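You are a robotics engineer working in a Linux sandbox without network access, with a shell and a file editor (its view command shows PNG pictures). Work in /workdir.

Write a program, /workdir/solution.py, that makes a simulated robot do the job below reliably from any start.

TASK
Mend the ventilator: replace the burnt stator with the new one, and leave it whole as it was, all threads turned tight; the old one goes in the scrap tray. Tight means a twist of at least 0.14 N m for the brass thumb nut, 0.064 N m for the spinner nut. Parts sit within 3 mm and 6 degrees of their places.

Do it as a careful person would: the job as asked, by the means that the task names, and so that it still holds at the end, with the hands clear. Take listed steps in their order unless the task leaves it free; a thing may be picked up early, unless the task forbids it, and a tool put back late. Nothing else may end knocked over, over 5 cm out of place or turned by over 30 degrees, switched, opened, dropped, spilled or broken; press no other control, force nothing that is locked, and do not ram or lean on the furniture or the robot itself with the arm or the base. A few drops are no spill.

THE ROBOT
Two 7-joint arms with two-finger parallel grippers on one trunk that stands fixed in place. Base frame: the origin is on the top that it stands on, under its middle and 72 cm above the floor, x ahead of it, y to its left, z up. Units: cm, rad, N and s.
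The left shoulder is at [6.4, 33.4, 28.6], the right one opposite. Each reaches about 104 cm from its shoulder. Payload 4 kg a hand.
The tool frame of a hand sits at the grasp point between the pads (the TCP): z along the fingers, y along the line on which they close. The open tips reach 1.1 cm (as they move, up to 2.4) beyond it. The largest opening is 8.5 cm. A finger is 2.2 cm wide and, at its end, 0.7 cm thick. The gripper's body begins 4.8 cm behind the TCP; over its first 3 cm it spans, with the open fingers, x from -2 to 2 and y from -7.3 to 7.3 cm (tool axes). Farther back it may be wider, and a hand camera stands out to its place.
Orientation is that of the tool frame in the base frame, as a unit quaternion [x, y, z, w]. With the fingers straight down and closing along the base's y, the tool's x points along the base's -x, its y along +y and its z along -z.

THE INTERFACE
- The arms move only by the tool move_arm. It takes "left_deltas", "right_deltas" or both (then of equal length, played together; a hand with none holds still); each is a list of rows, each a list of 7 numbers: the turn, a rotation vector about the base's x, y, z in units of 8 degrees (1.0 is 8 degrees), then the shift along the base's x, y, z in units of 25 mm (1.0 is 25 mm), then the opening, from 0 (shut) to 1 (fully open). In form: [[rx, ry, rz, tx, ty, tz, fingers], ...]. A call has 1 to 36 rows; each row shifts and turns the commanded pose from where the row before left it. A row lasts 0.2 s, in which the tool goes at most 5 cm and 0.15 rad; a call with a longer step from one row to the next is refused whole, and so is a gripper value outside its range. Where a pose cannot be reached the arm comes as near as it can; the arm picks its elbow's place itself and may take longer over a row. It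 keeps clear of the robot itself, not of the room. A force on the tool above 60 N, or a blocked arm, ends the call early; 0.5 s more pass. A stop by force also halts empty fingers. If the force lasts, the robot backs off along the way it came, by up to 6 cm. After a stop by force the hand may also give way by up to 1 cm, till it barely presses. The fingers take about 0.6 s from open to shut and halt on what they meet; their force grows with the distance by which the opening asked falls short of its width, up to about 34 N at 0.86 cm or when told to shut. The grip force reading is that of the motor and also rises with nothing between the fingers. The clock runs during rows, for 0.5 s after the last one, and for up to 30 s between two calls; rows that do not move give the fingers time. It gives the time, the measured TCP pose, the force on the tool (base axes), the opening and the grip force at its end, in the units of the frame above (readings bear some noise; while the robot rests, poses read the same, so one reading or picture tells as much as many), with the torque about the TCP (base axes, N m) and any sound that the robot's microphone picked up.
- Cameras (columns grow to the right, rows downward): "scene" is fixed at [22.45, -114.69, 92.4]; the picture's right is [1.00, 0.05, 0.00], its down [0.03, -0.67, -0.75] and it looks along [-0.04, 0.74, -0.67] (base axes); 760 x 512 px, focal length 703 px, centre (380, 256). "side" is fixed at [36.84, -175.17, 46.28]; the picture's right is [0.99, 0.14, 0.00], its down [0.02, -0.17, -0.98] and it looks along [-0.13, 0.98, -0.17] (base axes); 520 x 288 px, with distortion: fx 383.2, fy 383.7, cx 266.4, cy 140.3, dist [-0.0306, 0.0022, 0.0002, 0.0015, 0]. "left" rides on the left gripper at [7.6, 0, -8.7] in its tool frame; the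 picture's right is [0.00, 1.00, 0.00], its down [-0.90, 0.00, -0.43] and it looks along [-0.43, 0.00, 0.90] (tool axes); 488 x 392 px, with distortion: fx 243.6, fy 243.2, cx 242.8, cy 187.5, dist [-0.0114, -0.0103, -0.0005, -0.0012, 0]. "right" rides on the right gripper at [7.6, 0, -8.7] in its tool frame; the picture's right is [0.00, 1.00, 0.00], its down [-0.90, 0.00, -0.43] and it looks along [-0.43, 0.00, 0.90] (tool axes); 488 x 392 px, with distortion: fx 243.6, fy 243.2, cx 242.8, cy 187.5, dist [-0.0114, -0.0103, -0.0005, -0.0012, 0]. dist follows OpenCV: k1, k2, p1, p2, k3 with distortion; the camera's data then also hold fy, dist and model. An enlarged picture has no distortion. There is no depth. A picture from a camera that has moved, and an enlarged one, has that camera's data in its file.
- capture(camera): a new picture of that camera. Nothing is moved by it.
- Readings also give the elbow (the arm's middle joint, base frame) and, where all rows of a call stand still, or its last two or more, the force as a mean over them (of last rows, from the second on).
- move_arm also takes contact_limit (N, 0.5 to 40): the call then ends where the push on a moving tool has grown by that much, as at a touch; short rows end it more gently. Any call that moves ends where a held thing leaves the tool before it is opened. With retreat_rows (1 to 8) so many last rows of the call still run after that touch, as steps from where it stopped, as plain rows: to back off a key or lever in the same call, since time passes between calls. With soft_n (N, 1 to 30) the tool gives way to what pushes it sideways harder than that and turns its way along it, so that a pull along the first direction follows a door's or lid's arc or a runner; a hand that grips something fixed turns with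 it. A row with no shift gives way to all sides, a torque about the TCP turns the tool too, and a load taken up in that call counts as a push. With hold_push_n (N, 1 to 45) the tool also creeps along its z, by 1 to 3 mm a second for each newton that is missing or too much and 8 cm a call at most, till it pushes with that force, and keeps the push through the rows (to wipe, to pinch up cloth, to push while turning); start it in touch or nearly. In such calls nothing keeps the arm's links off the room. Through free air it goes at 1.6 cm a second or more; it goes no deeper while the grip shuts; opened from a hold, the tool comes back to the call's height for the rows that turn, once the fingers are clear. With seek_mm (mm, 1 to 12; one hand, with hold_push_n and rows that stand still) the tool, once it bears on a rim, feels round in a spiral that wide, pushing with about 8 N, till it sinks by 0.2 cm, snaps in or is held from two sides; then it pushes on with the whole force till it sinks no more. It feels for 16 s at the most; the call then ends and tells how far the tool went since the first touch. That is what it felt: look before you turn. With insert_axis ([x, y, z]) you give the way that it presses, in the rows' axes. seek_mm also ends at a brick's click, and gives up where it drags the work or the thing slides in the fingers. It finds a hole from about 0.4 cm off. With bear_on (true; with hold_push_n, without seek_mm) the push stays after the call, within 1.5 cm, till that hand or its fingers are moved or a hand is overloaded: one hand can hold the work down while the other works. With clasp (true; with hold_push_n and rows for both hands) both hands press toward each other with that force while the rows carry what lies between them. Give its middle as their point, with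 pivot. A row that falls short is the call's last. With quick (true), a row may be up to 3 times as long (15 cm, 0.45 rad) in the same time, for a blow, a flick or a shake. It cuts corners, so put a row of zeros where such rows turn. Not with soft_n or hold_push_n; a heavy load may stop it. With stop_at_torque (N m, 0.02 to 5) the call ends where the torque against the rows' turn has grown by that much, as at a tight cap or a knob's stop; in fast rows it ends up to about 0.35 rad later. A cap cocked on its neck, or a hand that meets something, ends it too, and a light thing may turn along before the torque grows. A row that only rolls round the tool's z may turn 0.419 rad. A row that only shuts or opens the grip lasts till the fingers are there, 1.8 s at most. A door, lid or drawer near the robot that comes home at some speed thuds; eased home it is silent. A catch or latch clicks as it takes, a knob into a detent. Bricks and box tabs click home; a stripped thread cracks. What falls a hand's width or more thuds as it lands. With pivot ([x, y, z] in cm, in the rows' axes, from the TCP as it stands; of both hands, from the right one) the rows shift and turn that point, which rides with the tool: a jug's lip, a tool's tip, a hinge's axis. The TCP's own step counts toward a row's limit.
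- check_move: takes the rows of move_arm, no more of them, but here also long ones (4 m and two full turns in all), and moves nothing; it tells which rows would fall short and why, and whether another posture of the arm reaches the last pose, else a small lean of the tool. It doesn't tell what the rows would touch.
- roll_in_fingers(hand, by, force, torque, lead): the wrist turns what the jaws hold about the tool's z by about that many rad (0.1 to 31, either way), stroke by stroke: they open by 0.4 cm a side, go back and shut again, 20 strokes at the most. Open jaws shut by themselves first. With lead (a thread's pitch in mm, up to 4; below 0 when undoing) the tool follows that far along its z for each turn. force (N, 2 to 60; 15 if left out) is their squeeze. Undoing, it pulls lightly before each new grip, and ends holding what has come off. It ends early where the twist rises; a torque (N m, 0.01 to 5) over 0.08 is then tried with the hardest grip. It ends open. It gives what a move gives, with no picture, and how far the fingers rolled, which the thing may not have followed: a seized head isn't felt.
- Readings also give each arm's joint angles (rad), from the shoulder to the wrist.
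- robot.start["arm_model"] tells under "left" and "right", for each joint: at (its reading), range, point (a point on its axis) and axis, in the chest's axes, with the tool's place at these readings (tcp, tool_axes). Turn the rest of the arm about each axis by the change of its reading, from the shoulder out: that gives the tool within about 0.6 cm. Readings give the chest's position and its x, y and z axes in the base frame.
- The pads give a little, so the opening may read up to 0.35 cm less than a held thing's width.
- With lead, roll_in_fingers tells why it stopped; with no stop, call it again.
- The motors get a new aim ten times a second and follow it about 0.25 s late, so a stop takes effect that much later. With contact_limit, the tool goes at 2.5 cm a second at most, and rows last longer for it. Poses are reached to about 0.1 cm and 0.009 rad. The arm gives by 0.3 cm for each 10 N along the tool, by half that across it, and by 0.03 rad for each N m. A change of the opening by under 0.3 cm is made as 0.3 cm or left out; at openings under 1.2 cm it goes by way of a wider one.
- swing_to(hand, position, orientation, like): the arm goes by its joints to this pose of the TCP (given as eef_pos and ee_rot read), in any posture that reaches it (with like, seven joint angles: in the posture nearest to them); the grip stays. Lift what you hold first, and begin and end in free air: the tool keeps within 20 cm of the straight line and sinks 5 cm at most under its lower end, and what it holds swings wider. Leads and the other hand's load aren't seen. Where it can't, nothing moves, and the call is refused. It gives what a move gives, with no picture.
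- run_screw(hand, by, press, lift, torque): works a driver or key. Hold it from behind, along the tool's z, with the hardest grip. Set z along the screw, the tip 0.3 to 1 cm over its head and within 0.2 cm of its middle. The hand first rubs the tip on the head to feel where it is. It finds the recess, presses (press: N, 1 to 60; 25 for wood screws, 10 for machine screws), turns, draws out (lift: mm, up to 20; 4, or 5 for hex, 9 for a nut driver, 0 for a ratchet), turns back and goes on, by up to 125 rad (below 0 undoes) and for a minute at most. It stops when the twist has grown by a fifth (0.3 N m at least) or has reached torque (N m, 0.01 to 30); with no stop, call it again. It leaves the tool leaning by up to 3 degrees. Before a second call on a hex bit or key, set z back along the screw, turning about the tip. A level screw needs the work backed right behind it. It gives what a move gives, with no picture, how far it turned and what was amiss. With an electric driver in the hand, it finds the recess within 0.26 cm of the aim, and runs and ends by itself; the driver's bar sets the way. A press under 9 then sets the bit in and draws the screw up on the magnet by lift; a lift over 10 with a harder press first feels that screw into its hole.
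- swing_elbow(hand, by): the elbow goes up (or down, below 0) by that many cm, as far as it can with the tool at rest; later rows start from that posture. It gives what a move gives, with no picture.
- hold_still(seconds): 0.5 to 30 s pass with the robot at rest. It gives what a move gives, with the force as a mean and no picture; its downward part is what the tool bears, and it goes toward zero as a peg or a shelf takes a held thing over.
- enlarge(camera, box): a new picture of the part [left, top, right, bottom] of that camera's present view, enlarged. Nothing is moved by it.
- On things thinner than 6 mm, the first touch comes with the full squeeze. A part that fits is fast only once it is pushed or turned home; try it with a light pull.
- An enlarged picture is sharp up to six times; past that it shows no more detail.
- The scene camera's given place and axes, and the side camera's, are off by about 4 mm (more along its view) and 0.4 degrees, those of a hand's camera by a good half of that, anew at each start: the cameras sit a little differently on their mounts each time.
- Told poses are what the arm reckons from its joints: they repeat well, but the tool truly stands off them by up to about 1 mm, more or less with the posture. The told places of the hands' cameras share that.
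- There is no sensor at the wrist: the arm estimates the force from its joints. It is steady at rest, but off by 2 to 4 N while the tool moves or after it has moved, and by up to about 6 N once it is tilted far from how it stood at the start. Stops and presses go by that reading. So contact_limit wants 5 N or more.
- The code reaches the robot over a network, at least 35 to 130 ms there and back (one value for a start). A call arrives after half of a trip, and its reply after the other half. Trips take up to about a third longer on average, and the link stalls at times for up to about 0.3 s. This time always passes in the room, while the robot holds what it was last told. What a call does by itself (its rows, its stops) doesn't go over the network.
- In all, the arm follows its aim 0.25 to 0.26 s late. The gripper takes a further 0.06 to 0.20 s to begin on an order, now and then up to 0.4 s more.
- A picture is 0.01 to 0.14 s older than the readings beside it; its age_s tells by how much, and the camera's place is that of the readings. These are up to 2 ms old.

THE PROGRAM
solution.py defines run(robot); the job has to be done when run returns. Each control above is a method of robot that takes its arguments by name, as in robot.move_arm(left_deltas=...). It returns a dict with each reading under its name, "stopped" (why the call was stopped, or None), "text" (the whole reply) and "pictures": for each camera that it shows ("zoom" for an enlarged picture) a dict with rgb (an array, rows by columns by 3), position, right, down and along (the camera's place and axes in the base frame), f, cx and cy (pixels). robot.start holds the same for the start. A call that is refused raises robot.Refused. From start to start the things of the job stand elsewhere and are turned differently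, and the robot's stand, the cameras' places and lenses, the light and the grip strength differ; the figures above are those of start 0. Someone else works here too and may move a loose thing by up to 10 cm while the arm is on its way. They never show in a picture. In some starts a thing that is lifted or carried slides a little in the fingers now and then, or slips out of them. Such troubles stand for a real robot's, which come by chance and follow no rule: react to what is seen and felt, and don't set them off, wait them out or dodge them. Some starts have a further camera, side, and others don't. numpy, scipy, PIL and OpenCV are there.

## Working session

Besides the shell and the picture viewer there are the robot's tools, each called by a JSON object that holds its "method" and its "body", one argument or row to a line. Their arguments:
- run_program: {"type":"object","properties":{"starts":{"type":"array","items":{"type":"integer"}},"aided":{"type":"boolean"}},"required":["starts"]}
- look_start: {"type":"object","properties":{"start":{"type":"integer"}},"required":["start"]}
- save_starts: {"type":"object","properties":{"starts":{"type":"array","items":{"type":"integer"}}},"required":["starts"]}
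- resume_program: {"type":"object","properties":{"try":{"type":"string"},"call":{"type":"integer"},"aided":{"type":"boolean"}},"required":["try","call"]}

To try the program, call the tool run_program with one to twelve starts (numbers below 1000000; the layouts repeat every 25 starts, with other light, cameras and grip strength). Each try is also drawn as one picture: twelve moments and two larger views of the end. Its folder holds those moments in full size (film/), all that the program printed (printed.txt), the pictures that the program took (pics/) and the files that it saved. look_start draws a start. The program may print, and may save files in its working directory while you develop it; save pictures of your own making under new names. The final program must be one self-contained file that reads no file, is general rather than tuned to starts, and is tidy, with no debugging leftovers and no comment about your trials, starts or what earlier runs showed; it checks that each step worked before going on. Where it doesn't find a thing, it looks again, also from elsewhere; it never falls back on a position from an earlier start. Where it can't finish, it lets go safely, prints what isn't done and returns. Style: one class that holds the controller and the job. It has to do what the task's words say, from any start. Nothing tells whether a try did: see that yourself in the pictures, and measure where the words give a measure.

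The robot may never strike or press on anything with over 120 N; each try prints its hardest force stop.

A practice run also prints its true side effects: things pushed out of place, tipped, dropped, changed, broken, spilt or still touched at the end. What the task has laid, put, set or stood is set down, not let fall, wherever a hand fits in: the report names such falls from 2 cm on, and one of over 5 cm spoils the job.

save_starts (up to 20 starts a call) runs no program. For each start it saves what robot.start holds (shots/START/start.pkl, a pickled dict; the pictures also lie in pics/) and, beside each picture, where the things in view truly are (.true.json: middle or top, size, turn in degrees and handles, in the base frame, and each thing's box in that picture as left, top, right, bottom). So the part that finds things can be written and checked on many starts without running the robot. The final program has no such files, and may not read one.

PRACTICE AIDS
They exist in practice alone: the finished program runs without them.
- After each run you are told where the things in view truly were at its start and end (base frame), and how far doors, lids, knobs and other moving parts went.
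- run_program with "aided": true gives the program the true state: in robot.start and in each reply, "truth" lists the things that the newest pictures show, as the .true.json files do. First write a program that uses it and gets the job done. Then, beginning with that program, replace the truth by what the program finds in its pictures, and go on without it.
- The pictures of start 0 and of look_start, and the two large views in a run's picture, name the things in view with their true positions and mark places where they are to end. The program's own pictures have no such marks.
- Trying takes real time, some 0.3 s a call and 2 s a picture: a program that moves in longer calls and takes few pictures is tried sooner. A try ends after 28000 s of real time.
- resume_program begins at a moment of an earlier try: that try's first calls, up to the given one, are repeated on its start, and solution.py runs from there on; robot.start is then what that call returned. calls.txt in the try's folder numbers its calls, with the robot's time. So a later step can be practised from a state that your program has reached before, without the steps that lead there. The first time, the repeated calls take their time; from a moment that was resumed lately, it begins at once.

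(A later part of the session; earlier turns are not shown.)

```bash
cd /workdir && ls -la . src dev && wc -l src/*.py && cat src/10_head.py src/20_arm.py
```

```text
.:
total 56
drwxr-xr-x  8 agent agent  4096 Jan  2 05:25 .
drwxr-xr-x 22 root  root   4096 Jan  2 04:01 ..
drwxr-xr-x  2 agent agent  4096 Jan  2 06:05 dev
drwxr-xr-x  2 agent agent  4096 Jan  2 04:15 pics
drwxr-xr-x 24 agent agent  4096 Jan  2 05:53 runs
drwxr-xr-x 33 agent agent  4096 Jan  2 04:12 shots
-rw-r--r--  1 agent agent 21187 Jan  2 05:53 solution.py
drwxr-xr-x  2 agent agent  4096 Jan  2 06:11 src
drwxr-xr-x  3 agent agent  4096 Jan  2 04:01 start0

dev:
total 52
drwxr-xr-x 2 agent agent 4096 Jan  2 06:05 .
drwxr-xr-x 8 agent agent 4096 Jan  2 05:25 ..
-rw-r--r-- 1 agent agent 4572 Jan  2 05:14 base.py
-rw-r--r-- 1 agent agent 1831 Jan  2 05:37 e1.py
-rw-r--r-- 1 agent agent 1764 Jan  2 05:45 e2.py
-rw-r--r-- 1 agent agent 1474 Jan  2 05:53 e3.py
-rw-r--r-- 1 agent agent 2430 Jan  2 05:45 exp.py
-rw-r--r-- 1 agent agent 1321 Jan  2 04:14 kin.py
-rw-r--r-- 1 agent agent  673 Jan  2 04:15 mont.py
-rw-r--r-- 1 agent agent 1165 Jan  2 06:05 off.py
-rw-r--r-- 1 agent agent 1490 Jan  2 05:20 ortho.py
-rw-r--r-- 1 agent agent 1439 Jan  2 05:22 sph.py

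src:
total 80
drwxr-xr-x 2 agent agent  4096 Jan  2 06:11 .
drwxr-xr-x 8 agent agent  4096 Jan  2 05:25 ..
-rw-r--r-- 1 agent agent  3760 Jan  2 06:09 10_head.py
-rw-r--r-- 1 agent agent 10753 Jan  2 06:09 20_arm.py
-rw-r--r-- 1 agent agent  8493 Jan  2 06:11 30_move.py
-rw-r--r-- 1 agent agent  5581 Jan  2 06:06 40_see.py
-rw-r--r-- 1 agent agent  5042 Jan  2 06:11 50_survey.py
-rw-r--r-- 1 agent agent 12554 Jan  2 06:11 60_handle.py
-rw-r--r-- 1 agent agent 11299 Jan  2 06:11 70_job.py
   73 src/10_head.py
  205 src/20_arm.py
  171 src/30_move.py
  101 src/40_see.py
   88 src/50_survey.py
  230 src/60_handle.py
  231 src/70_job.py
 1099 total
"""Mend the ventilator: swap its burnt stator for the new one and build it up again.

Lengths are in cm and angles in degrees, unless a name or a comment says otherwise.
A pose is a place and a rotation matrix; a part's place is the middle of its underside.
"""
from itertools import combinations, product
from types import SimpleNamespace

import cv2
import numpy as np
from scipy import ndimage
from scipy.optimize import least_squares
from scipy.spatial.transform import Rotation


class Mender:
    """The controller and the job."""

    HANDS = ("left", "right")
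    UP = np.array([0.0, 0.0, 1.0])
    FULL_GAP = 8.5
    CAMERA_AT = np.array([7.6, 0.0, -8.6])
    # The mast between the arms, as spheres: x, y, z, radius.
    MAST = np.array([(0, 0, 2.5, 5.2)]
                    + [(x, y, 9.8, 1.9) for x in (-8, -5, -2, 1, 4, 6.5) for y in (-1.7, 1.7)]
                    + [(-0.27 * (z - 10), 0, z, 2.3) for z in range(12, 80, 3)])
    BENCH_LOW, BENCH_HIGH, CELL = np.array([-30.0, -85.0]), np.array([45.0, 85.0]), 0.5

    # The ventilator. seat: height of a part's underside when it is built in; width: between the
    # fingers; hold and floor: the height at which they take it and the lowest that they may reach;
    # period: the turn after which it looks the same; leans: how the hand may lean at the motor.
    PARTS = {kind: SimpleNamespace(**dict(zip(
        ("seat", "height", "radius", "width", "hold", "floor", "period", "leans"), row))) for kind, row in {
        "spinner": (13.8, 2.3, 1.6, 3.2, 0.9, 0.25, 30, (0,)),
        "impeller": (10.4, 3.4, 9.4, 3.96, 3.1, 2.43, 360, (0, -18, 18)),
        "collar": (8.8, 1.4, 1.05, 2.12, 0.9, 0.22, 30, (0,)),
        "nut": (7.4, 1.8, 1.1, 2.2, 1.3, 0.69, 30, (0,)),
        "shell": (5.2, 3.6, 4.9, 2.12, 3.1, 2.42, 180, (0,)),
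        "stator": (2.15, 4.3, 4.9, 7.4, 2.0, 1.35, 90, (-60,))}.items()}
    # Threads: turns from first catch to tight, rise per turn, the hand's sweep, twist to tighten in N m.
    THREADS = {"spinner": SimpleNamespace(turns=3.0, pitch=0.08, sweep=120.0, twist=0.11),
               "nut": SimpleNamespace(turns=6.0, pitch=0.1, sweep=95.0, twist=0.24)}
    STUDS = {"first nut": np.array([2.93, -2.93, 0.0]), "second nut": np.array([-2.93, 2.93, 0.0])}
    BASE_TOP, STUD_TOP, SHAFT_TOP, TRAY_FLOOR = 2.3, 8.8, 13.8, 0.4
    BLADE_GAP = 42.0

    class Slipped(Exception):
        """The part has left the fingers."""

    def __init__(self, robot):
        self.robot = robot
        self.now = robot.start
        chest = np.array(self.now["chest position"], float)
        self.arm = {}
        for hand, side in zip(self.HANDS, (1, -1)):
            model = robot.start["arm_model"][hand]
            axes = np.array(model["axis"], float)
            self.arm[hand] = SimpleNamespace(
                at=np.array(model["at"]), range=np.array(model["range"]),
                points=np.array(model["point"]) + chest,
                axes=axes / np.linalg.norm(axes, axis=1, keepdims=True),
                tcp=np.array(model["tcp"]) + chest,
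                tool=Rotation.from_matrix(np.array(model["tool_axes"]).T).as_matrix(),
                side=side, home=(np.array([30.0, 60.0 * side, 34.0]), self.tool(48 * side)),
                aim=self.pose(hand), gap=self.now[hand + "_finger_gap"], mount=np.zeros(6), held=None)
        for hand, arm in self.arm.items():
            arm.resting = self.spheres(hand, self.postures(hand, arm.home[0][None], arm.home[1][None])[0])
        self.cells = self.grid(self.BENCH_LOW, self.BENCH_HIGH, self.CELL)
        self.bare = np.zeros(self.cells.shape[:2], bool)
        self.columns = np.zeros((0, 4))
        self.things, self.seats, self.built = {}, {}, set()
        self.worker, self.helper = self.HANDS

    # ------------------------------------------------------------------ geometry

    @staticmethod
    def spin(angle):
        """Rotation about the vertical; an array of angles gives an array of them."""
        return Rotation.from_rotvec(np.multiply.outer(angle, [0.0, 0.0, 1.0]), degrees=True).as_matrix()

    @staticmethod
    def heading(angle):
        return np.array([np.cos(np.radians(angle)), np.sin(np.radians(angle)), 0.0])

    @staticmethod
    def bearing(vector):
        return float(np.degrees(np.arctan2(vector[1], vector[0])))

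    @staticmethod
    def wrap(angle, period=360.0):
        return (angle + period / 2) % period - period / 2

    @classmethod
    def yaw(cls, pose):
        return cls.bearing(pose[1][:, 1]) - 90.0

    @staticmethod
    def compose(outer, inner):
        return outer[0] + outer[1] @ inner[0], outer[1] @ inner[1]

    @staticmethod
    def invert(pose):
        return -pose[1].T @ pose[0], pose[1].T

    @classmethod
    def tool(cls, yaw, lean=0.0):
        """Fingers down, camera toward yaw; the hand leans toward (+) or away from (-) the camera."""
        tip = Rotation.from_euler("y", lean, degrees=True).as_matrix()
        return cls.spin(yaw) @ tip @ np.diag([1.0, -1.0, -1.0])

    @staticmethod
    def tip(gap):
        """How far the finger tips reach beyond the TCP at this opening."""
        return float(np.sqrt(5.715 ** 2 - (gap / 2 - 0.49) ** 2) - 3.25)

    @staticmethod
    def kind(name):
        return name.split()[-1]

    def part(self, name):
        return self.PARTS[self.kind(name)]

    # ------------------------------------------------------------------ arm model

    def pose(self, hand):
        return (np.array(self.now[hand + "_eef_pos"], float),
                Rotation.from_quat(self.now[hand + "_ee_rot"]).as_matrix())

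    def joints(self, hand):
        return np.array(self.now[hand + "_joint angles"], float)

    def other(self, hand):
        return self.HANDS[1 - self.HANDS.index(hand)]

    def chain(self, hand, q):
        """Tool poses, joint points and joint axes for a batch of postures."""
        arm = self.arm[hand]
        turn, shift = np.tile(np.eye(3), (len(q), 1, 1)), np.zeros((len(q), 3))
        points, axes = [], []
        for point, axis, angle in zip(arm.points, arm.axes, (q - arm.at).T):
            points.append(turn @ point + shift)
            axes.append(turn @ axis)
            step = Rotation.from_rotvec(axes[-1] * angle[:, None]).as_matrix()
            turn = step @ turn
            shift = np.einsum("nij,nj->ni", step, shift - points[-1]) + points[-1]
        return turn @ arm.tcp + shift, turn @ arm.tool, np.stack(points, 1), np.stack(axes, 1)

    def solve(self, hand, places, turns, seeds, rounds=25):
        """Postures for a batch of tool poses, and which of the poses they reach."""
        low, high = self.arm[hand].range.T + np.array([[0.05], [-0.05]])
        q = np.array(seeds, float)
        for _ in range(rounds):
            place, turn, points, axes = self.chain(hand, q)
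            twist = Rotation.from_matrix(turns @ turn.transpose(0, 2, 1)).as_rotvec()
            error = np.hstack([places - place, 30 * twist])
            reached = np.linalg.norm(error, axis=1) < 0.1
            if reached.all():
                break
            jacobian = np.concatenate([np.cross(axes, place[:, None] - points), 30 * axes], 2)
            square = jacobian.transpose(0, 2, 1) @ jacobian + 4 * np.eye(6)
            step = (jacobian @ np.linalg.solve(square, error[..., None]))[..., 0]
            step *= 0.4 / np.maximum(0.4, np.abs(step).max(1, keepdims=True))
            q = np.clip(q + step, low, high)
        return q, reached

    def wrists(self, hand, places, turns):
        """The wrist's middle, seen from the shoulder, for a batch of tool poses."""
        arm = self.arm[hand]
        return places - np.linalg.norm(arm.tcp - arm.points[5]) * turns[:, :, 2] - arm.points[1]

    def postures(self, hand, places, turns):
        """Elbow-up postures for a batch of tool poses, found from a straight, unturned arm."""
        wrists = self.wrists(hand, places, turns)
        seeds = np.tile([0.0, 0.45, 0.0, 1.7, 0.0, 1.0, 0.0], (len(places), 1))
        seeds[:, 0] = np.arctan2(wrists[:, 1], wrists[:, 0]) * np.sign(self.arm[hand].axes[0, 2])
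        _, turn, _, axes = self.chain(hand, seeds)
        swivel = Rotation.from_matrix(turns @ turn.transpose(0, 2, 1)).as_quat(canonical=True)
        seeds[:, 6] = np.clip(2 * np.arctan2((swivel[:, :3] * axes[:, 6]).sum(1), swivel[:, 3]), -3, 3)
        return self.solve(hand, places, turns, seeds)

    def body(self, hand, q, gap):
        """Spheres round the hand and round the links, for a batch of postures."""
        half, tip = gap / 2, self.tip(gap)
        side = [(0, half + 0.4, tip - 1.1, 1.1), (0, half + 0.7, tip - 2.9, 1.3),
                (0, half + 1.5, tip - 4.9, 1.9), (0, 3.7 + 0.42 * half, tip - 7.4, 1.7),
                (0, 5.0 + 0.22 * half, -9.0, 1.7), (6.0, 2.6, -15.6, 2.6)]
        balls = np.array(side + [(x, -y, z, r) for x, y, z, r in side]
                         + [(0, 0, -7.4, 2.8), (0, 0, -11, 4.0), (8.3, 0, -10.1, 2.1), (-4.3, 0, -11, 1.9),
                            (0, 0, -15, 4.2), (0, 0, -19, 4.4), (0, 0, -23, 4.4), (0, 0, -27, 4.8)])
        place, turn, points, _ = self.chain(hand, q)
        centres = place[:, None] + balls[:, :3] @ turn.transpose(0, 2, 1)
        along = np.linspace(0, 1, 7)[None, :, None]
        links = np.concatenate([points[:, a, None] * (1 - along) + points[:, b, None] * along
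                                for a, b in ((1, 3), (3, 5))], 1)
        return (centres, balls[:, 3]), (links, np.repeat([6.0, 5.0], 7))

    def spheres(self, hand, q=None, gap=FULL_GAP):
        """The arm in these postures, or as it stands now, as spheres: x, y, z, radius."""
        if q is None:
            q, gap = self.joints(hand)[None], self.now[hand + "_finger_gap"]
        return np.vstack([np.c_[centres.reshape(-1, 3), np.tile(radii, len(q))]
                          for centres, radii in self.body(hand, q, gap)])

    def load(self, hand, q):
        """Spheres round the held part, for a batch of postures."""
        held = self.arm[hand].held
        part = self.part(held.name)
        ring = [self.heading(angle) * (part.radius - part.height / 2) for angle in range(0, 360, 24)]
        balls = held.pose[0] + (np.array(ring + [np.zeros(3)]) + self.UP * part.height / 2) @ held.pose[1].T
        place, turn = self.chain(hand, q)[:2]
        return place[:, None] + balls @ turn.transpose(0, 2, 1), np.full(len(balls), part.height / 2)

    @staticmethod
    def apart(centres, radii, balls):
        distance = np.linalg.norm(centres[:, :, None] - balls[:, :3], axis=3)
        return (distance - radii[:, None] - balls[:, 3]).min((1, 2))

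    @staticmethod
    def above(centres, radii, columns):
        """Least distance from spheres to upright columns (x, y, radius, top)."""
        out = np.linalg.norm(centres[:, :, None, :2] - columns[:, :2], axis=3) - columns[:, 2]
        over = centres[:, :, None, 2] - columns[:, 3]
        distance = np.hypot(np.maximum(out, 0), np.maximum(over, 0)) + np.minimum(np.maximum(out, over), 0)
        return (distance - radii[:, None]).min((1, 2))

    def outline(self, name):
        """A known thing as upright columns: x, y, radius, top."""
        kind, (place, turn) = self.kind(name), self.things[name]
        if kind == "base":
            shape = [(x, y, 2.2, self.BASE_TOP) for x in (-4.6, -1.5, 1.5, 4.6) for y in (-5.6, -2.8, 0, 2.8, 5.6)]
        elif kind == "rotor":
            shape = [(0, 0, 3.7, 6.0), (0, 0, 0.5, self.SHAFT_TOP)]
            shape += [(*stud[:2], 0.5, self.STUD_TOP) for stud in self.STUDS.values()]
        elif kind == "tray":
            shape = [(*(self.spin(side) @ [6.6, along, 0])[:2], 0.7, 2.5)
                     for side in (0, 90, 180, 270) for along in np.arange(-6.4, 6.5, 1.6)] + [(0, 0, 6.5, self.TRAY_FLOOR)]
        elif kind == "stator":
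            shape = [(0, 0, 3.7, 4.3)] + [(x, y, 1.3, 3.2) for x in (-2.5, 2.5) for y in (-2.5, 2.5)]
        else:
            part = self.part(name)
            shape = [(0, 0, part.radius, min(part.height, 2.3)), (0, 0, part.width / 2, part.height)]
        shape = np.array(shape, float)
        return np.c_[place[:2] + shape[:, :2] @ turn[:2, :2].T, shape[:, 2], place[2] + shape[:, 3]]

    def obstacles(self, skip=()):
        """Columns for the arms' feet, for known things and for whatever else stands on the bench."""
        feet = [(*arm.points[0, :2], 4.8, 30.0) for arm in self.arm.values()]
        return np.vstack([feet, self.columns] + [self.outline(name) for name in self.things if name not in skip])

    def clearance(self, hand, q, gap, skip=(), rival=None):
        """Free room round the arm and its load for a batch of postures; the robot's parts count as larger."""
        robot = np.vstack([self.MAST, self.spheres(self.other(hand)) if rival is None else rival])
        columns, room = self.obstacles(skip), []
        for batch in np.array_split(q, 1 + len(q) // 30):
            (centres, radii), (links, thick) = self.body(hand, batch, gap)
            own = np.linalg.norm(centres[:, :, None] - links[:, None, :3], axis=3) - radii[:, None] - thick[0]
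            gaps = [self.above(centres, radii, columns), self.apart(centres, radii, robot) - 0.7,
                    self.apart(links, thick, robot) - 0.7, own.min((1, 2)) - 0.5,
                    (centres[:, :, 2] - radii).min(1) + 1.5, links[:, :, 0].min(1) + 18.0]
            if self.arm[hand].held:
                gaps += [self.above(*self.load(hand, batch), columns), self.apart(*self.load(hand, batch), robot)]
            room.append(np.min(gaps, axis=0))
        return np.concatenate(room)

    def ease(self, hand, places, turns, gap, skip=(), rival=None):
        """How well the arm can take each of these poses: 0 at best, minus infinity where it cannot."""
        ease = np.full(len(places), -np.inf)
        span = np.linalg.norm(self.wrists(hand, places, turns), axis=1)
        index = np.flatnonzero((span > 26.0) & (span < 71.5))
        if len(index):
            q, reached = self.postures(hand, places[index], turns[index])
            limits = self.arm[hand].range
            spare = np.minimum(q - limits[:, 0], limits[:, 1] - q).min(1)
            room = self.clearance(hand, q, gap, skip, self.arm[self.other(hand)].resting if rival is None else rival)
            cost = (3.0 - np.minimum(room, 3.0)) + 3 * np.maximum(0.6 - spare, 0) + 0.15 * np.abs(q[:, 6])
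            ease[index] = np.where(reached & (room > 0.3) & (spare > 0.12), -cost, -np.inf)
        return ease
```

```bash
cd /workdir && cat src/30_move.py src/40_see.py
```

```text
    # ------------------------------------------------------------------ motion

    @staticmethod
    def between(start, end, stride=4.0, sweep=8.0):
        """Evenly spaced poses on the straight way from one pose to another, without the first."""
        shift = end[0] - start[0]
        twist = Rotation.from_matrix(end[1] @ start[1].T).as_rotvec()
        count = int(max(1, np.ceil(np.linalg.norm(shift) / stride),
                        np.ceil(np.degrees(np.linalg.norm(twist)) / sweep)))
        return [(start[0] + shift * part, Rotation.from_rotvec(twist * part).as_matrix() @ start[1])
                for part in np.arange(1, count + 1) / count]

    def play(self, hand, steps, **options):
        """Run (place, turn, gap) steps as rows. Returns whether all of them were done."""
        arm = self.arm[hand]
        for first in range(0, len(steps), 36):
            rows, chunk = [], steps[first:first + 36]
            place, turn = start = arm.aim
            for new_place, new_turn, gap in chunk:
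                twist = Rotation.from_matrix(new_turn @ turn.T).as_rotvec(degrees=True)
                rows.append([*map(float, np.round(twist / 8, 7)), *map(float, np.round((new_place - place) / 2.5, 7)),
                             float(np.clip(gap / self.FULL_GAP, 0, 1))])
                place, turn = new_place, new_turn
            self.now = self.robot.move_arm(**{hand + "_deltas": rows}, **options)
            arm.aim, arm.gap = (place, turn), chunk[-1][2]
            cut_short = bool(self.now["stopped"]) or "out of reach" in self.now["text"]
            if cut_short:
                arm.aim = self.stopped_at(hand, start[0], place)
            self.check_hold(hand)
            if cut_short:
                return False
        return True

    def stopped_at(self, hand, start, end):
        """The commanded pose after a call that ended early: on its line, as far as the tool got."""
        place, turn = self.pose(hand)
        way = (end - start) / max(np.linalg.norm(end - start), 1e-9)
        on_line = start + way * ((place - start) @ way)
        aimed = self.arm[hand].aim[1]
        if np.linalg.norm(on_line - place) > 0.3 or Rotation.from_matrix(aimed @ turn.T).magnitude() > 0.03:
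            return place, turn
        return on_line, aimed

    def check_hold(self, hand):
        """Raise Slipped when the fingers have closed on the place where the part was."""
        held = self.arm[hand].held
        if held and self.now[hand + "_finger_gap"] < self.part(held.name).width - 0.7:
            self.release(hand)
            raise self.Slipped(held.name)

    def release(self, hand):
        """Book the held part as standing where the hand has it now."""
        arm = self.arm[hand]
        place, turn = self.compose(self.pose(hand), arm.held.pose)
        self.things[arm.held.name] = place, self.spin(self.yaw((place, turn)))
        arm.held = None

    def glide(self, hand, *poses, gap=None, stride=4.0, **options):
        """Straight moves through these poses."""
        arm = self.arm[hand]
        gap = arm.gap if gap is None else gap
        steps, start = [], arm.aim
        for end in poses:
            steps += [(*pose, gap) for pose in self.between(start, end, stride)]
            start = end
        return self.play(hand, steps, **options)

    def shift(self, hand, by, **options):
        place, turn = self.arm[hand].aim
        return self.glide(hand, (place + by, turn), **options)

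    def settle(self, hand, pose):
        """Creep onto a pose until the readings agree with it."""
        for _ in range(3):
            error = pose[0] - self.pose(hand)[0]
            if np.linalg.norm(error[:2]) < 0.045 or np.linalg.norm(error) > 0.4:
                break
            self.shift(hand, 0.8 * error)

    def grip(self, hand, gap):
        """Drive the fingers to an opening and return the opening that they reach."""
        self.play(hand, [(*self.arm[hand].aim, gap)])
        return self.now[hand + "_finger_gap"]

    def trace(self, hand, poses, q=None):
        """The postures along straight moves through these poses, or None if they leave the reach."""
        q = self.joints(hand) if q is None else q
        place, turn = self.chain(hand, q[None])[:2]
        start, path = (place[0], turn[0]), []
        for end in poses:
            for place, turn in self.between(start, end, 2.0, 12.0):
                solved, reached = self.solve(hand, place[None], turn[None], q[None], 12)
                if not reached[0]:
                    return None
                q = solved[0]
                path.append(q)
            start = end

    def routes(self, hand, goal):
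        """Ways to a pose: the straight one, then up, across and down with growing detours."""
        place, turn = self.arm[hand].aim
        twist = Rotation.from_matrix(goal[1] @ turn.T).as_rotvec()
        angle = np.linalg.norm(twist)
        twists = [twist] + ([twist * (1 - 2 * np.pi / angle)] if angle > 1.2 else [])
        halfway = [Rotation.from_rotvec(twist / 2).as_matrix() @ turn for twist in twists]
        for middle in halfway:
            yield [((place + goal[0]) / 2, middle), goal]
        for out, rise in ((0, 0), (0, 4), (5, 0), (0, 10), (7, 10), (12, 4), (0, 18), (14, 18), (24, 10)):
            level = max(place[2], goal[0][2]) + rise
            first, last = np.r_[place[:2], level], np.r_[goal[0][:2], level]
            for middle in halfway:
                route = [(first, turn), ((first + last) / 2 + [out, 0, 0], middle), (last, goal[1]), goal]
                yield [pose for pose, before in zip(route, [(place, turn)] + route)
                       if np.linalg.norm(pose[0] - before[0]) + np.abs(pose[1] - before[1]).max() > 1e-6] or [goal]

    def travel(self, hand, goal, gap=None, skip=()):
        """Go through free air to a pose."""
        arm = self.arm[hand]
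        gap = arm.gap if gap is None else gap
        width = self.now[hand + "_finger_gap"] if arm.held else gap
        for _ in range(3):
            for route in self.routes(hand, goal):
                path = self.trace(hand, route)
                if path is None:
                    continue
                room = self.clearance(hand, np.vstack([self.joints(hand), path]), width, skip)
                if room.min() > min(1.0, room[0] - 0.2, max(room[-1], 0.0) - 0.2):
                    if self.glide(hand, *route, gap=gap, stride=2.5 if arm.held else 4.0):
                        return self.raise_elbow(hand)
                    self.raise_elbow(hand)
                    break
            else:
                break
        self.swing(hand, goal, gap, skip)

    def raise_elbow(self, hand):
        """Bring the elbow back up when it has wandered sideways."""
        if abs(self.joints(hand)[2]) > 0.45:
            self.now = self.robot.swing_elbow(hand=hand, by=25.0)
            self.check_hold(hand)

    def swing(self, hand, goal, gap, skip):
        """Change to a fresh posture high above the bench, then go on to the goal."""
        arm = self.arm[hand]
        (end,), (reached,) = self.postures(hand, goal[0][None], goal[1][None])
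        if not reached or arm.held:
            raise RuntimeError("the %s arm has no clear way" % hand)
        self.shift(hand, self.UP * max(0.0, 28 - arm.aim[0][2]), gap=gap)
        above = (np.r_[goal[0][:2], max(goal[0][2], 28.0)], goal[1])
        for out in (0, 8, 16, 24):
            over = (above[0] + [out, 0, 0], goal[1])
            path = self.trace(hand, [above, over], end)
            if path is None or self.clearance(hand, np.linspace(self.joints(hand), path[-1], 25), gap, skip).min() < 0.5:
                continue
            try:
                self.now = self.robot.swing_to(hand=hand, position=over[0].tolist(), like=path[-1].tolist(),
                                               orientation=Rotation.from_matrix(over[1]).as_quat().tolist())
            except self.robot.Refused:
                continue
            arm.aim = self.pose(hand) if self.now["stopped"] else over
            if self.glide(hand, above, goal, gap=gap):
                return
        raise RuntimeError("the %s arm has no clear way" % hand)

    def rest(self, hand):
        """Take an empty hand out to its side, clear of the bench and of the other arm."""
        arm = self.arm[hand]
        if np.linalg.norm(arm.aim[0] - arm.home[0]) > 1.0:
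            self.travel(hand, arm.home, self.FULL_GAP)

    # ------------------------------------------------------------------ pictures

    def view(self, picture, hand=None, mount=None):
        """A picture with its camera, corrected for how a hand's camera sits on its mount."""
        axes = Rotation.from_matrix(np.stack([picture["right"], picture["down"], picture["along"]], 1)).as_matrix()
        if mount is None:
            mount = self.arm[hand].mount if hand else np.zeros(6)
        return SimpleNamespace(
            picture=picture, hand=hand, rgb=picture["rgb"], eye=picture["position"] + axes @ mount[:3],
            axes=axes @ Rotation.from_rotvec(mount[3:], degrees=True).as_matrix(),
            f=np.array([picture["f"], picture.get("fy", picture["f"])]),
            centre=np.array([picture["cx"], picture["cy"]]) - 0.5, dist=picture.get("dist"))

    @staticmethod
    def distort(view, flat):
        if view.dist is None:
            return flat
        k1, k2, p1, p2, k3 = view.dist
        x, y = np.moveaxis(np.clip(flat, -1.5, 1.5), -1, 0)
        r2 = x * x + y * y
        scale = 1 + r2 * (k1 + r2 * (k2 + r2 * k3))
        return np.stack([x * scale + 2 * p1 * x * y + p2 * (r2 + 2 * x * x),
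                         y * scale + 2 * p2 * x * y + p1 * (r2 + 2 * y * y)], -1)

    @classmethod
    def project(cls, view, points):
        local = (np.asarray(points, float) - view.eye) @ view.axes
        return view.centre + view.f * cls.distort(view, local[..., :2] / np.maximum(local[..., 2:], 1e-3))

    @classmethod
    def land(cls, view, pixels, height):
        """Where the rays through these pixels meet the level plane at a height."""
        flat = seen = (pixels - view.centre) / view.f
        for _ in range(5):
            flat = flat + seen - cls.distort(view, flat)
        rays = np.concatenate([flat, np.ones_like(flat[..., :1])], -1) @ view.axes.T
        return view.eye + rays * (height - view.eye[2]) / rays[..., 2:]

    @staticmethod
    def sample(image, pixels):
        """Values of an image at a two-dimensional array of pixels; zero outside it."""
        pixels = np.clip(pixels, -9, 9999).astype(np.float32)
        return cv2.remap(image, pixels[..., 0], pixels[..., 1], cv2.INTER_LINEAR)

    @staticmethod
    def grid(low, high, step, height=0.0):
        x, y = np.meshgrid(*(np.arange(a, b, step) for a, b in zip(low[:2], high[:2])), indexing="ij")
        return np.stack([x, y, np.full_like(x, height, dtype=float)], -1)

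    def snap(self, camera):
        picture = self.robot.capture(camera=camera)["pictures"][camera]
        return self.view(picture, camera if camera in self.HANDS else None)

    @staticmethod
    def tints(view):
        """Per pixel: log ratios red over green and green over blue, and log brightness."""
        light = np.log(cv2.GaussianBlur(view.rgb.astype(np.float32), (0, 0), 1.0) + 8)
        return light[..., 0] - light[..., 1], light[..., 1] - light[..., 2], light.mean(2)

    def bench_mask(self, view):
        """The pixels that show the bare, yellow bench."""
        red, yellow, _ = self.tints(view)
        likely = (yellow > 0.38) & (red > -0.02) & (red < 0.32)
        if likely.mean() < 0.02:
            return np.zeros(red.shape, np.float32)
        near = (np.abs(red - np.median(red[likely])) < 0.065) & (np.abs(yellow - np.median(yellow[likely])) < 0.17)
        return ndimage.binary_opening(ndimage.binary_closing(near, iterations=2), iterations=2).astype(np.float32)

    def calibrate(self, hand, views):
        """Find the camera's true seat on the hand: all its pictures must agree on the bench's grain."""
        step = 0.14
        ground = self.grid(self.BENCH_LOW, self.BENCH_HIGH, step)
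        plans, matches = [], []
        for view in views:
            pixels, light = self.project(view, ground), self.tints(view)[2]
            bare = self.sample(self.bench_mask(view), pixels) > 0.99
            flat = self.sample(light, pixels)
            grain = np.clip(128 + 600 * (flat - cv2.GaussianBlur(flat, (0, 0), 5)), 0, 255).astype(np.uint8)
            close = np.linalg.norm(ground - view.eye, axis=2) < 1.5 * view.eye[2]
            plans.append((view, grain, ndimage.binary_erosion(bare & close, iterations=12)))
        for (one, grain, bare), (two, other_grain, other_bare) in combinations(plans, 2):
            marks = cv2.goodFeaturesToTrack(grain, 120, 0.03, 10, mask=(bare & other_bare).astype(np.uint8), blockSize=9)
            if marks is None:
                continue
            moved, _, _ = cv2.calcOpticalFlowPyrLK(grain, other_grain, marks, None, winSize=(19, 19), maxLevel=1)
            back, _, _ = cv2.calcOpticalFlowPyrLK(other_grain, grain, moved, None, winSize=(19, 19), maxLevel=1)
            good = np.linalg.norm(back - marks, axis=2)[:, 0] < 0.4
            spots = [ground[0, 0] + np.c_[found[good, 0, ::-1] * step, np.zeros(good.sum())] for found in (marks, moved)]
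            matches.append([(view.picture, self.project(view, spot)) for view, spot in zip((one, two), spots)])

        def misfit(mount):
            ends = [[self.land(self.view(picture, mount=mount), pixels, 0.0) for picture, pixels in pair] for pair in matches]
            return np.concatenate([((a - b)[:, :2] / 0.05).ravel() for a, b in ends] + [mount / 0.3])

        mount = self.arm[hand].mount
        for scale in (6.0, 1.0):
            mount = least_squares(misfit, mount, loss="cauchy", f_scale=scale).x
        self.arm[hand].mount = mount
        self.debug = misfit(mount), misfit(np.zeros(6)), plans
        return int((np.abs(misfit(mount)[:-6]) < 2).sum() / 2)
```

```bash
cd /workdir && cat src/50_survey.py src/60_handle.py
```

```text
    # ------------------------------------------------------------------ finding things

    def lookouts(self, hand, place, height, count):
        """Reachable poses that look down on a place from different sides, in the order of the wrist's turn."""
        for lean in (0, -25, 25):
            yaws = np.arange(0, 360, 20.0)
            turns = self.tool(yaws, lean)
            places = np.r_[place[:2], 0.0] - height * turns[:, :, 2]
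            usable = self.ease(hand, places, turns, self.FULL_GAP) > -3.0
            if usable.sum() >= 3:
                order = np.argsort(self.postures(hand, places[usable], turns[usable])[0][:, 6])
                picks = order[np.unique(np.linspace(0, len(order) - 1, count).round().astype(int))]
                return list(zip(places[usable][picks], turns[usable][picks]))
        return []

    def look(self, hand, poses):
        """Pictures from those of the poses that the hand can get to."""
        self.rest(self.other(hand))
        views = []
        for pose in poses:
            try:
                self.travel(hand, pose, self.FULL_GAP)
            except RuntimeError:
                continue
            views.append(self.snap(hand))
        return views

    def overlook(self, hand):
        """Pictures of this hand's half of the bench."""
        side = self.arm[hand].side
        return self.look(hand, [(np.array([x, y * side, 36.0]), self.tool(yaw * side, lean))
                                for x, y, yaw, lean in ((14, 66, 80, 0), (32, 44, 20, -12), (24, 12, -25, 0), (18, -10, -50, -15))])

    def chart(self, views):
        """Note the bare bench; whatever else stands on it and is not known becomes an obstacle."""
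        for view in views:
            close = np.linalg.norm(self.cells - view.eye, axis=2) < 2.0 * view.eye[2]
            self.bare |= close & (self.sample(self.bench_mask(view), self.project(view, self.cells)) > 0.99)
        self.columns = np.zeros((0, 4))
        known = self.distances(self.cells.reshape(-1, 3)).reshape(self.bare.shape) < 2.0
        bench = ndimage.binary_closing(self.bare | known, iterations=2) | self.bare
        depth = ndimage.distance_transform_edt(~bench) * self.CELL
        behind = np.maximum.accumulate(self.bare[::-1], axis=0)[::-1]
        solid = (behind & (depth > 0.9) & (depth < 12))[::5, ::5]
        self.columns = np.c_[self.cells[::5, ::5][solid][:, :2], np.full(solid.sum(), 1.8),
                             np.minimum(30.0, 4.0 + 2.5 * depth[::5, ::5][solid])]

    def distances(self, places, skip=()):
        """How far these places lie from the nearest thing that stands on the bench."""
        columns = np.vstack([self.obstacles(skip), np.r_[self.MAST[0, :2], 8.0, 0.0]])
        return np.concatenate([(np.linalg.norm(chunk[:, None, :2] - columns[:, :2], axis=2) - columns[:, 2]).min(1)
                               for chunk in np.array_split(places, 1 + len(places) // 3000)])

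    def survey(self):
        """Look the bench over, calibrate the hands' cameras and find the ventilator, the new stator and the tray."""
        for hand in sorted(self.HANDS, key=lambda hand: -abs(self.arm[hand].aim[0][1])):
            self.raise_elbow(hand)
            self.rest(hand)
        views = {hand: self.overlook(hand) for hand in self.HANDS}
        self.place_fan(self.find_fan(sum(views.values(), [])))
        fan = self.things["base"][0]
        self.helper, self.worker = sorted(self.HANDS, key=lambda hand: np.linalg.norm(self.arm[hand].points[0] - fan))
        views[self.worker] += self.look(self.worker, self.lookouts(self.worker, fan, 28.0, 4))
        self.locate("tray", sum(views.values(), []))
        self.locate("new stator", sum(views.values(), []))
        self.chart(sum(views.values(), []))
        for hand in (self.helper, self.worker):
            for place in self.spots("stator")[::7]:
                poses = self.lookouts(hand, place, 14.0, 3)
                if poses:
                    views[hand] += self.look(hand, poses)
                    break
            if self.calibrate(hand, views[hand]) < 40:
                raise RuntimeError("the %s hand's camera shows too little of the bench" % hand)
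            views[hand] = [self.view(view.picture, hand) for view in views[hand]]
        self.place_fan(self.measure_fan(views[self.worker]))

    def place_fan(self, poses):
        """Book the ventilator's parts as built in, given the poses of its base and its impeller."""
        base, impeller = poses
        self.things.update(base=base, rotor=base)
        for name in ("burnt stator", "new stator", "shell", *self.STUDS, "collar", "impeller", "spinner"):
            offset = self.STUDS.get(name, np.zeros(3))
            self.seats[name] = self.compose(base, (offset + self.UP * self.part(name).seat, self.spin(self.bearing(offset))))
        self.seats["impeller"] = self.seats["impeller"][0], impeller[1]
        self.built = set(self.seats) - {"new stator"}
        self.things.update({name: self.seats[name] for name in self.built})

    # ------------------------------------------------------------------ choosing grips and places

    def motor(self):
        """The names of all that is on the base now."""
        return {"base", "rotor"} | self.built

    def opening(self, name):
        return min(self.FULL_GAP, self.part(name).width + 1.4)

    def grip_pose(self, name, place, yaw, lean):
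        """The tool pose that grips an upright part at a place; arrays of places and yaws give arrays."""
        part, turn, slant = self.part(name), self.tool(yaw, lean), np.radians(abs(lean))
        beyond = (part.hold - part.floor - 1.1 * np.sin(slant)) / np.cos(slant)
        return place + self.UP * part.hold + turn[..., 2] * (beyond - self.tip(part.width)), turn

    def backed(self, pose):
        """The pose from which the camera shows what lies between the fingers at the given one."""
        return pose[0] + 7.0 * self.UP - 4.0 * pose[1][..., 2], pose[1]

    def grip_ease(self, name, hand, lean, places, yaws, at_motor=False):
        """The ease of each grip, with its approach."""
        pose = self.grip_pose(name, np.broadcast_to(places, (len(yaws), 3)), yaws, lean)
        skip = {name} | (self.motor() if at_motor else set())
        ease = self.ease(hand, *pose, self.opening(name), skip)
        usable = np.isfinite(ease)
        backed = self.ease(hand, *self.backed((pose[0][usable], pose[1][usable])), self.opening(name), skip)
        ease[usable] = np.minimum(ease[usable], backed)
        if at_motor:
            twist = yaws - self.yaw(self.seats[name])
            if self.kind(name) == "nut":
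                ease[np.abs(self.wrap(twist, 180)) > 16] = -np.inf
            elif name == "shell":
                ease -= np.abs(self.wrap(twist - 45, 180)) / 15
        return ease

    def grips(self, name, hand, lean):
        """The tool yaws with which this hand could take the part where it is, and their ease."""
        yaws = self.yaw(self.things[name]) + np.arange(0, 360, {"stator": 90.0, "shell": 15.0}.get(self.kind(name), 30.0))
        ease = self.grip_ease(name, hand, lean, self.things[name][0], yaws, name in self.built)
        return yaws[np.isfinite(ease)], ease[np.isfinite(ease)]

    def ways(self, name, at_motor=True):
        """Hands and leans for handling a part, the preferred ones first."""
        hands = (self.helper, self.worker) if self.kind(name) == "stator" else (self.worker, self.helper)
        return product(hands, self.part(name).leans if at_motor else (0, -18, 18, -35))

    def spots(self, name):
        """Free places on the bench for a part, the best first."""
        edge = ndimage.distance_transform_edt(ndimage.binary_closing(self.bare, iterations=3)) * self.CELL
        front = self.cells[self.bare][:, 0].max() - self.cells[..., 0]
        usable = (edge > 2.5) & (front > 4.5)
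        places, front = self.cells[::3, ::3][usable[::3, ::3]], front[::3, ::3][usable[::3, ::3]]
        spare = self.distances(places, {name}) - self.part(name).radius
        cost = (0.1 * np.linalg.norm(places - self.things["base"][0], axis=1)
                + 0.7 * np.maximum(4.0 - spare, 0) + 0.25 * np.maximum(9.0 - front, 0))
        order = np.argsort(cost)
        return places[order][spare[order] > 0.8]

    def landing(self, name, hand, lean, from_yaw, onward=None):
        """The best free place and tool yaw for setting a part down, or None; onward rates them further."""
        spots = self.spots(name)
        for chunk in np.array_split(spots, 1 + len(spots) // 12):
            places, yaws = np.repeat(chunk, 12, axis=0), np.tile(from_yaw + np.arange(-180, 180, 30.0), len(chunk))
            ease = self.grip_ease(name, hand, lean, places, yaws) - np.abs(yaws - from_yaw) / 150
            usable = np.flatnonzero(ease > -4.5)
            if onward and len(usable):
                usable = usable[onward(places[usable], yaws[usable])]
            if len(usable):
                best = usable[np.argmax(ease[usable])]
                return places[best], yaws[best]
        return None

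    def plan_parking(self, name, onward=None):
        """A grip, as hand, lean and yaw, and a place with a yaw for moving a part to the bench."""
        for hand, lean in self.ways(name, name in self.built):
            yaws, ease = self.grips(name, hand, lean)
            landing = self.landing(name, hand, lean, yaws[np.argmax(ease)], onward) if len(yaws) else None
            if landing:
                return (hand, lean, yaws[np.argmax(ease)]), landing
        raise RuntimeError("no hand can move the %s to a free place" % name)

    def plan_carry(self, name, goal, ways, at_motor):
        """A grip, and the goal with a tool yaw, for carrying a part to a pose; None if there is none."""
        turns = self.yaw(goal) - self.yaw(self.things[name]) + np.arange(0, 360, self.part(name).period)
        for hand, lean in ways:
            yaws, ease = self.grips(name, hand, lean)
            if len(yaws):
                ends = yaws[:, None] + turns
                distinct, index = np.unique(np.round(ends % 360, 3), return_inverse=True)
                ease = (ease[:, None] - np.abs(self.wrap(turns)) / 150
                        + self.grip_ease(name, hand, lean, goal[0], distinct, at_motor)[index.reshape(ends.shape)])
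                best = np.unravel_index(np.argmax(ease), ease.shape)
                if np.isfinite(ease[best]):
                    return (hand, lean, yaws[best[0]]), (goal[0], ends[best])
        return None

    def onward(self, name):
        """A test of places and yaws on the bench: can a grip that suits the motor take the part from there?"""
        turns = np.arange(0, 360, 90.0)
        ways = [way for way in self.ways(name)
                if np.isfinite(self.grip_ease(name, *way, self.seats[name][0], self.yaw(self.seats[name]) + turns, True)).any()]
        return lambda places, yaws: np.any([self.grip_ease(name, *way, places, yaws + turn) > -2.5
                                            for way in ways for turn in turns], axis=0)

    # ------------------------------------------------------------------ handling parts

    def reach_for(self, name, hand, lean, yaw):
        """Look at a part and put the open fingers round it. Returns False when it has to be planned anew."""
        self.rest(self.other(hand))
        expected = self.things[name]
        self.travel(hand, self.backed(self.grip_pose(name, expected[0], yaw, lean)), self.opening(name))
        if not self.inspect(hand, name):
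            self.search(name)
            return False
        turned = self.wrap(self.yaw(self.things[name]) - self.yaw(expected))
        if np.linalg.norm(self.things[name][0] - expected[0]) > 0.9 or abs(turned) > 8:
            return False
        pose, start = self.grip_pose(name, self.things[name][0], yaw + turned, lean), self.arm[hand].aim
        back = self.backed(pose)[0] - pose[0]
        if self.glide(hand, (pose[0] + 0.6 * back, pose[1])) and self.glide(hand, pose, stride=0.5, contact_limit=9):
            self.settle(hand, pose)
            return True
        self.glide(hand, start, stride=2.0)
        return False

    def take(self, name, hand, lean, yaw):
        """Grip a part and lift it clear. Returns whether the hand has it."""
        if not self.reach_for(name, hand, lean, yaw):
            return False
        arm, part = self.arm[hand], self.part(name)
        if abs(self.grip(hand, part.width - 1.2) - part.width + 0.05) > 0.25:
            self.grip(hand, self.opening(name))
            self.glide(hand, self.backed(arm.aim), stride=2.0)
            return False
        thing = self.things.pop(name)
        place, turn = self.compose(self.invert(self.pose(hand)), thing)
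        arm.held = SimpleNamespace(name=name, lean=lean, pose=(place * [1, 0, 1], turn),
                                   twist=self.yaw(arm.aim) - self.yaw(thing))
        if name in self.built:
            self.built.remove(name)
            fit = self.STUD_TOP + 0.3 if self.kind(name) in ("stator", "nut") else self.SHAFT_TOP + 0.3
            self.shift(hand, self.UP * (fit - thing[0][2]), stride=0.35)
            self.shift(hand, self.UP * (self.clear_height(name) - fit), stride=1.5)
        else:
            self.shift(hand, self.UP * 4.0, stride=1.0)
        return True

    def clear_height(self, name):
        """The height of a part's underside at which it is clear of what it fits onto."""
        return (self.STUD_TOP if self.kind(name) == "nut" else self.SHAFT_TOP) + 1.3

    def carrying(self, hand, place, yaw):
        """The tool pose that holds the part upright at a place, with about this tool yaw."""
        held = self.arm[hand].held
        return self.compose((place, self.spin(yaw - held.twist)), self.invert(held.pose))

    def held_height(self, hand):
        return self.compose(self.pose(hand), self.arm[hand].held.pose)[0][2]

    def let_go(self, hand):
        """Open the fingers round a part that stands, back away and return whether it is seen there."""
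        name = self.arm[hand].held.name
        self.release(hand)
        self.grip(hand, self.opening(name))
        self.glide(hand, self.backed(self.arm[hand].aim), stride=1.5)
        return name

    def set_down(self, hand, place, yaw):
        """Lower the held part onto a free place. Returns False, still holding it, if something is in the way."""
        self.travel(hand, self.carrying(hand, place + 4.5 * self.UP, yaw))
        for _ in range(2):
            self.glide(hand, self.carrying(hand, place - 0.5 * self.UP, yaw), stride=0.4, contact_limit=6)
            if self.held_height(hand) < place[2] + 0.9:
                name = self.let_go(hand)
                self.things[name][0][2] = place[2]
                return True
            self.shift(hand, 0.5 * self.UP)
        self.shift(hand, 4.0 * self.UP, stride=1.5)
        return False

    def put_aside(self, hand, landing=None):
        """Stand the held part on the bench and see that it is there."""
        arm = self.arm[hand]
        name = arm.held.name
        for _ in range(4):
            landing = landing or self.landing(name, hand, arm.held.lean, self.yaw(arm.aim))
            if landing is None:
                break
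            if self.set_down(hand, *landing):
                if not self.inspect(hand, name):
                    self.search(name)
                return
            self.columns = np.vstack([self.columns, (*landing[0][:2], 2.0 + self.part(name).radius, 4.5)])
            landing = None
        raise RuntimeError("there is no free place for the %s" % name)

    def insert(self, hand, yaw):
        """Lower the held part onto its seat, feeling round for the holes. Returns whether it went home."""
        arm = self.arm[hand]
        name, seat = arm.held.name, self.entry(arm.held.name)
        hover = np.r_[seat[:2], self.clear_height(name)]
        self.travel(hand, self.carrying(hand, hover, yaw), skip=self.motor() if self.kind(name) == "nut" else ())
        if not self.inspect_held(hand):
            return False
        height = self.STUD_TOP - 0.6 if self.kind(name) == "stator" else hover[2] - 0.9
        for offset, turn in self.probes(name):
            pose = self.carrying(hand, np.r_[seat[:2], height] + offset, yaw + turn)
            self.glide(hand, pose, stride=1.0, contact_limit=12)
            self.settle(hand, pose)
            self.shift(hand, self.UP * (seat[2] - 0.35 - height), stride=0.3, contact_limit=6)
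            if self.held_height(hand) < seat[2] + 0.22:
                self.built.add(self.let_go(hand))
                self.things[name][0][2] = seat[2]
                return True
            height = self.held_height(hand) + 0.35
            self.shift(hand, 0.35 * self.UP)
        self.shift(hand, self.UP * (hover[2] - height), stride=0.5)
        return False

    def entry(self, name):
        """Where a part comes to rest when it is lowered onto its seat; a nut rests on its thread's start."""
        thread = self.THREADS.get(self.kind(name))
        return self.seats[name][0] + self.UP * (thread.turns * thread.pitch if thread else 0.0)

    def probes(self, name):
        """Small shifts and turns to try, one after the other, while a part does not go down."""
        turns = {"shell": (1.5, -1.5), "stator": (1.5, -1.5), "impeller": (15, -15, 35, -35)}.get(self.kind(name), ())
        ring = [(0.13 * self.heading(angle), 0.0) for angle in (0, 180, 60, 240, 120, 300)]
        return [(np.zeros(3), turn) for turn in (0.0, 0.0, *turns)] + ring
```

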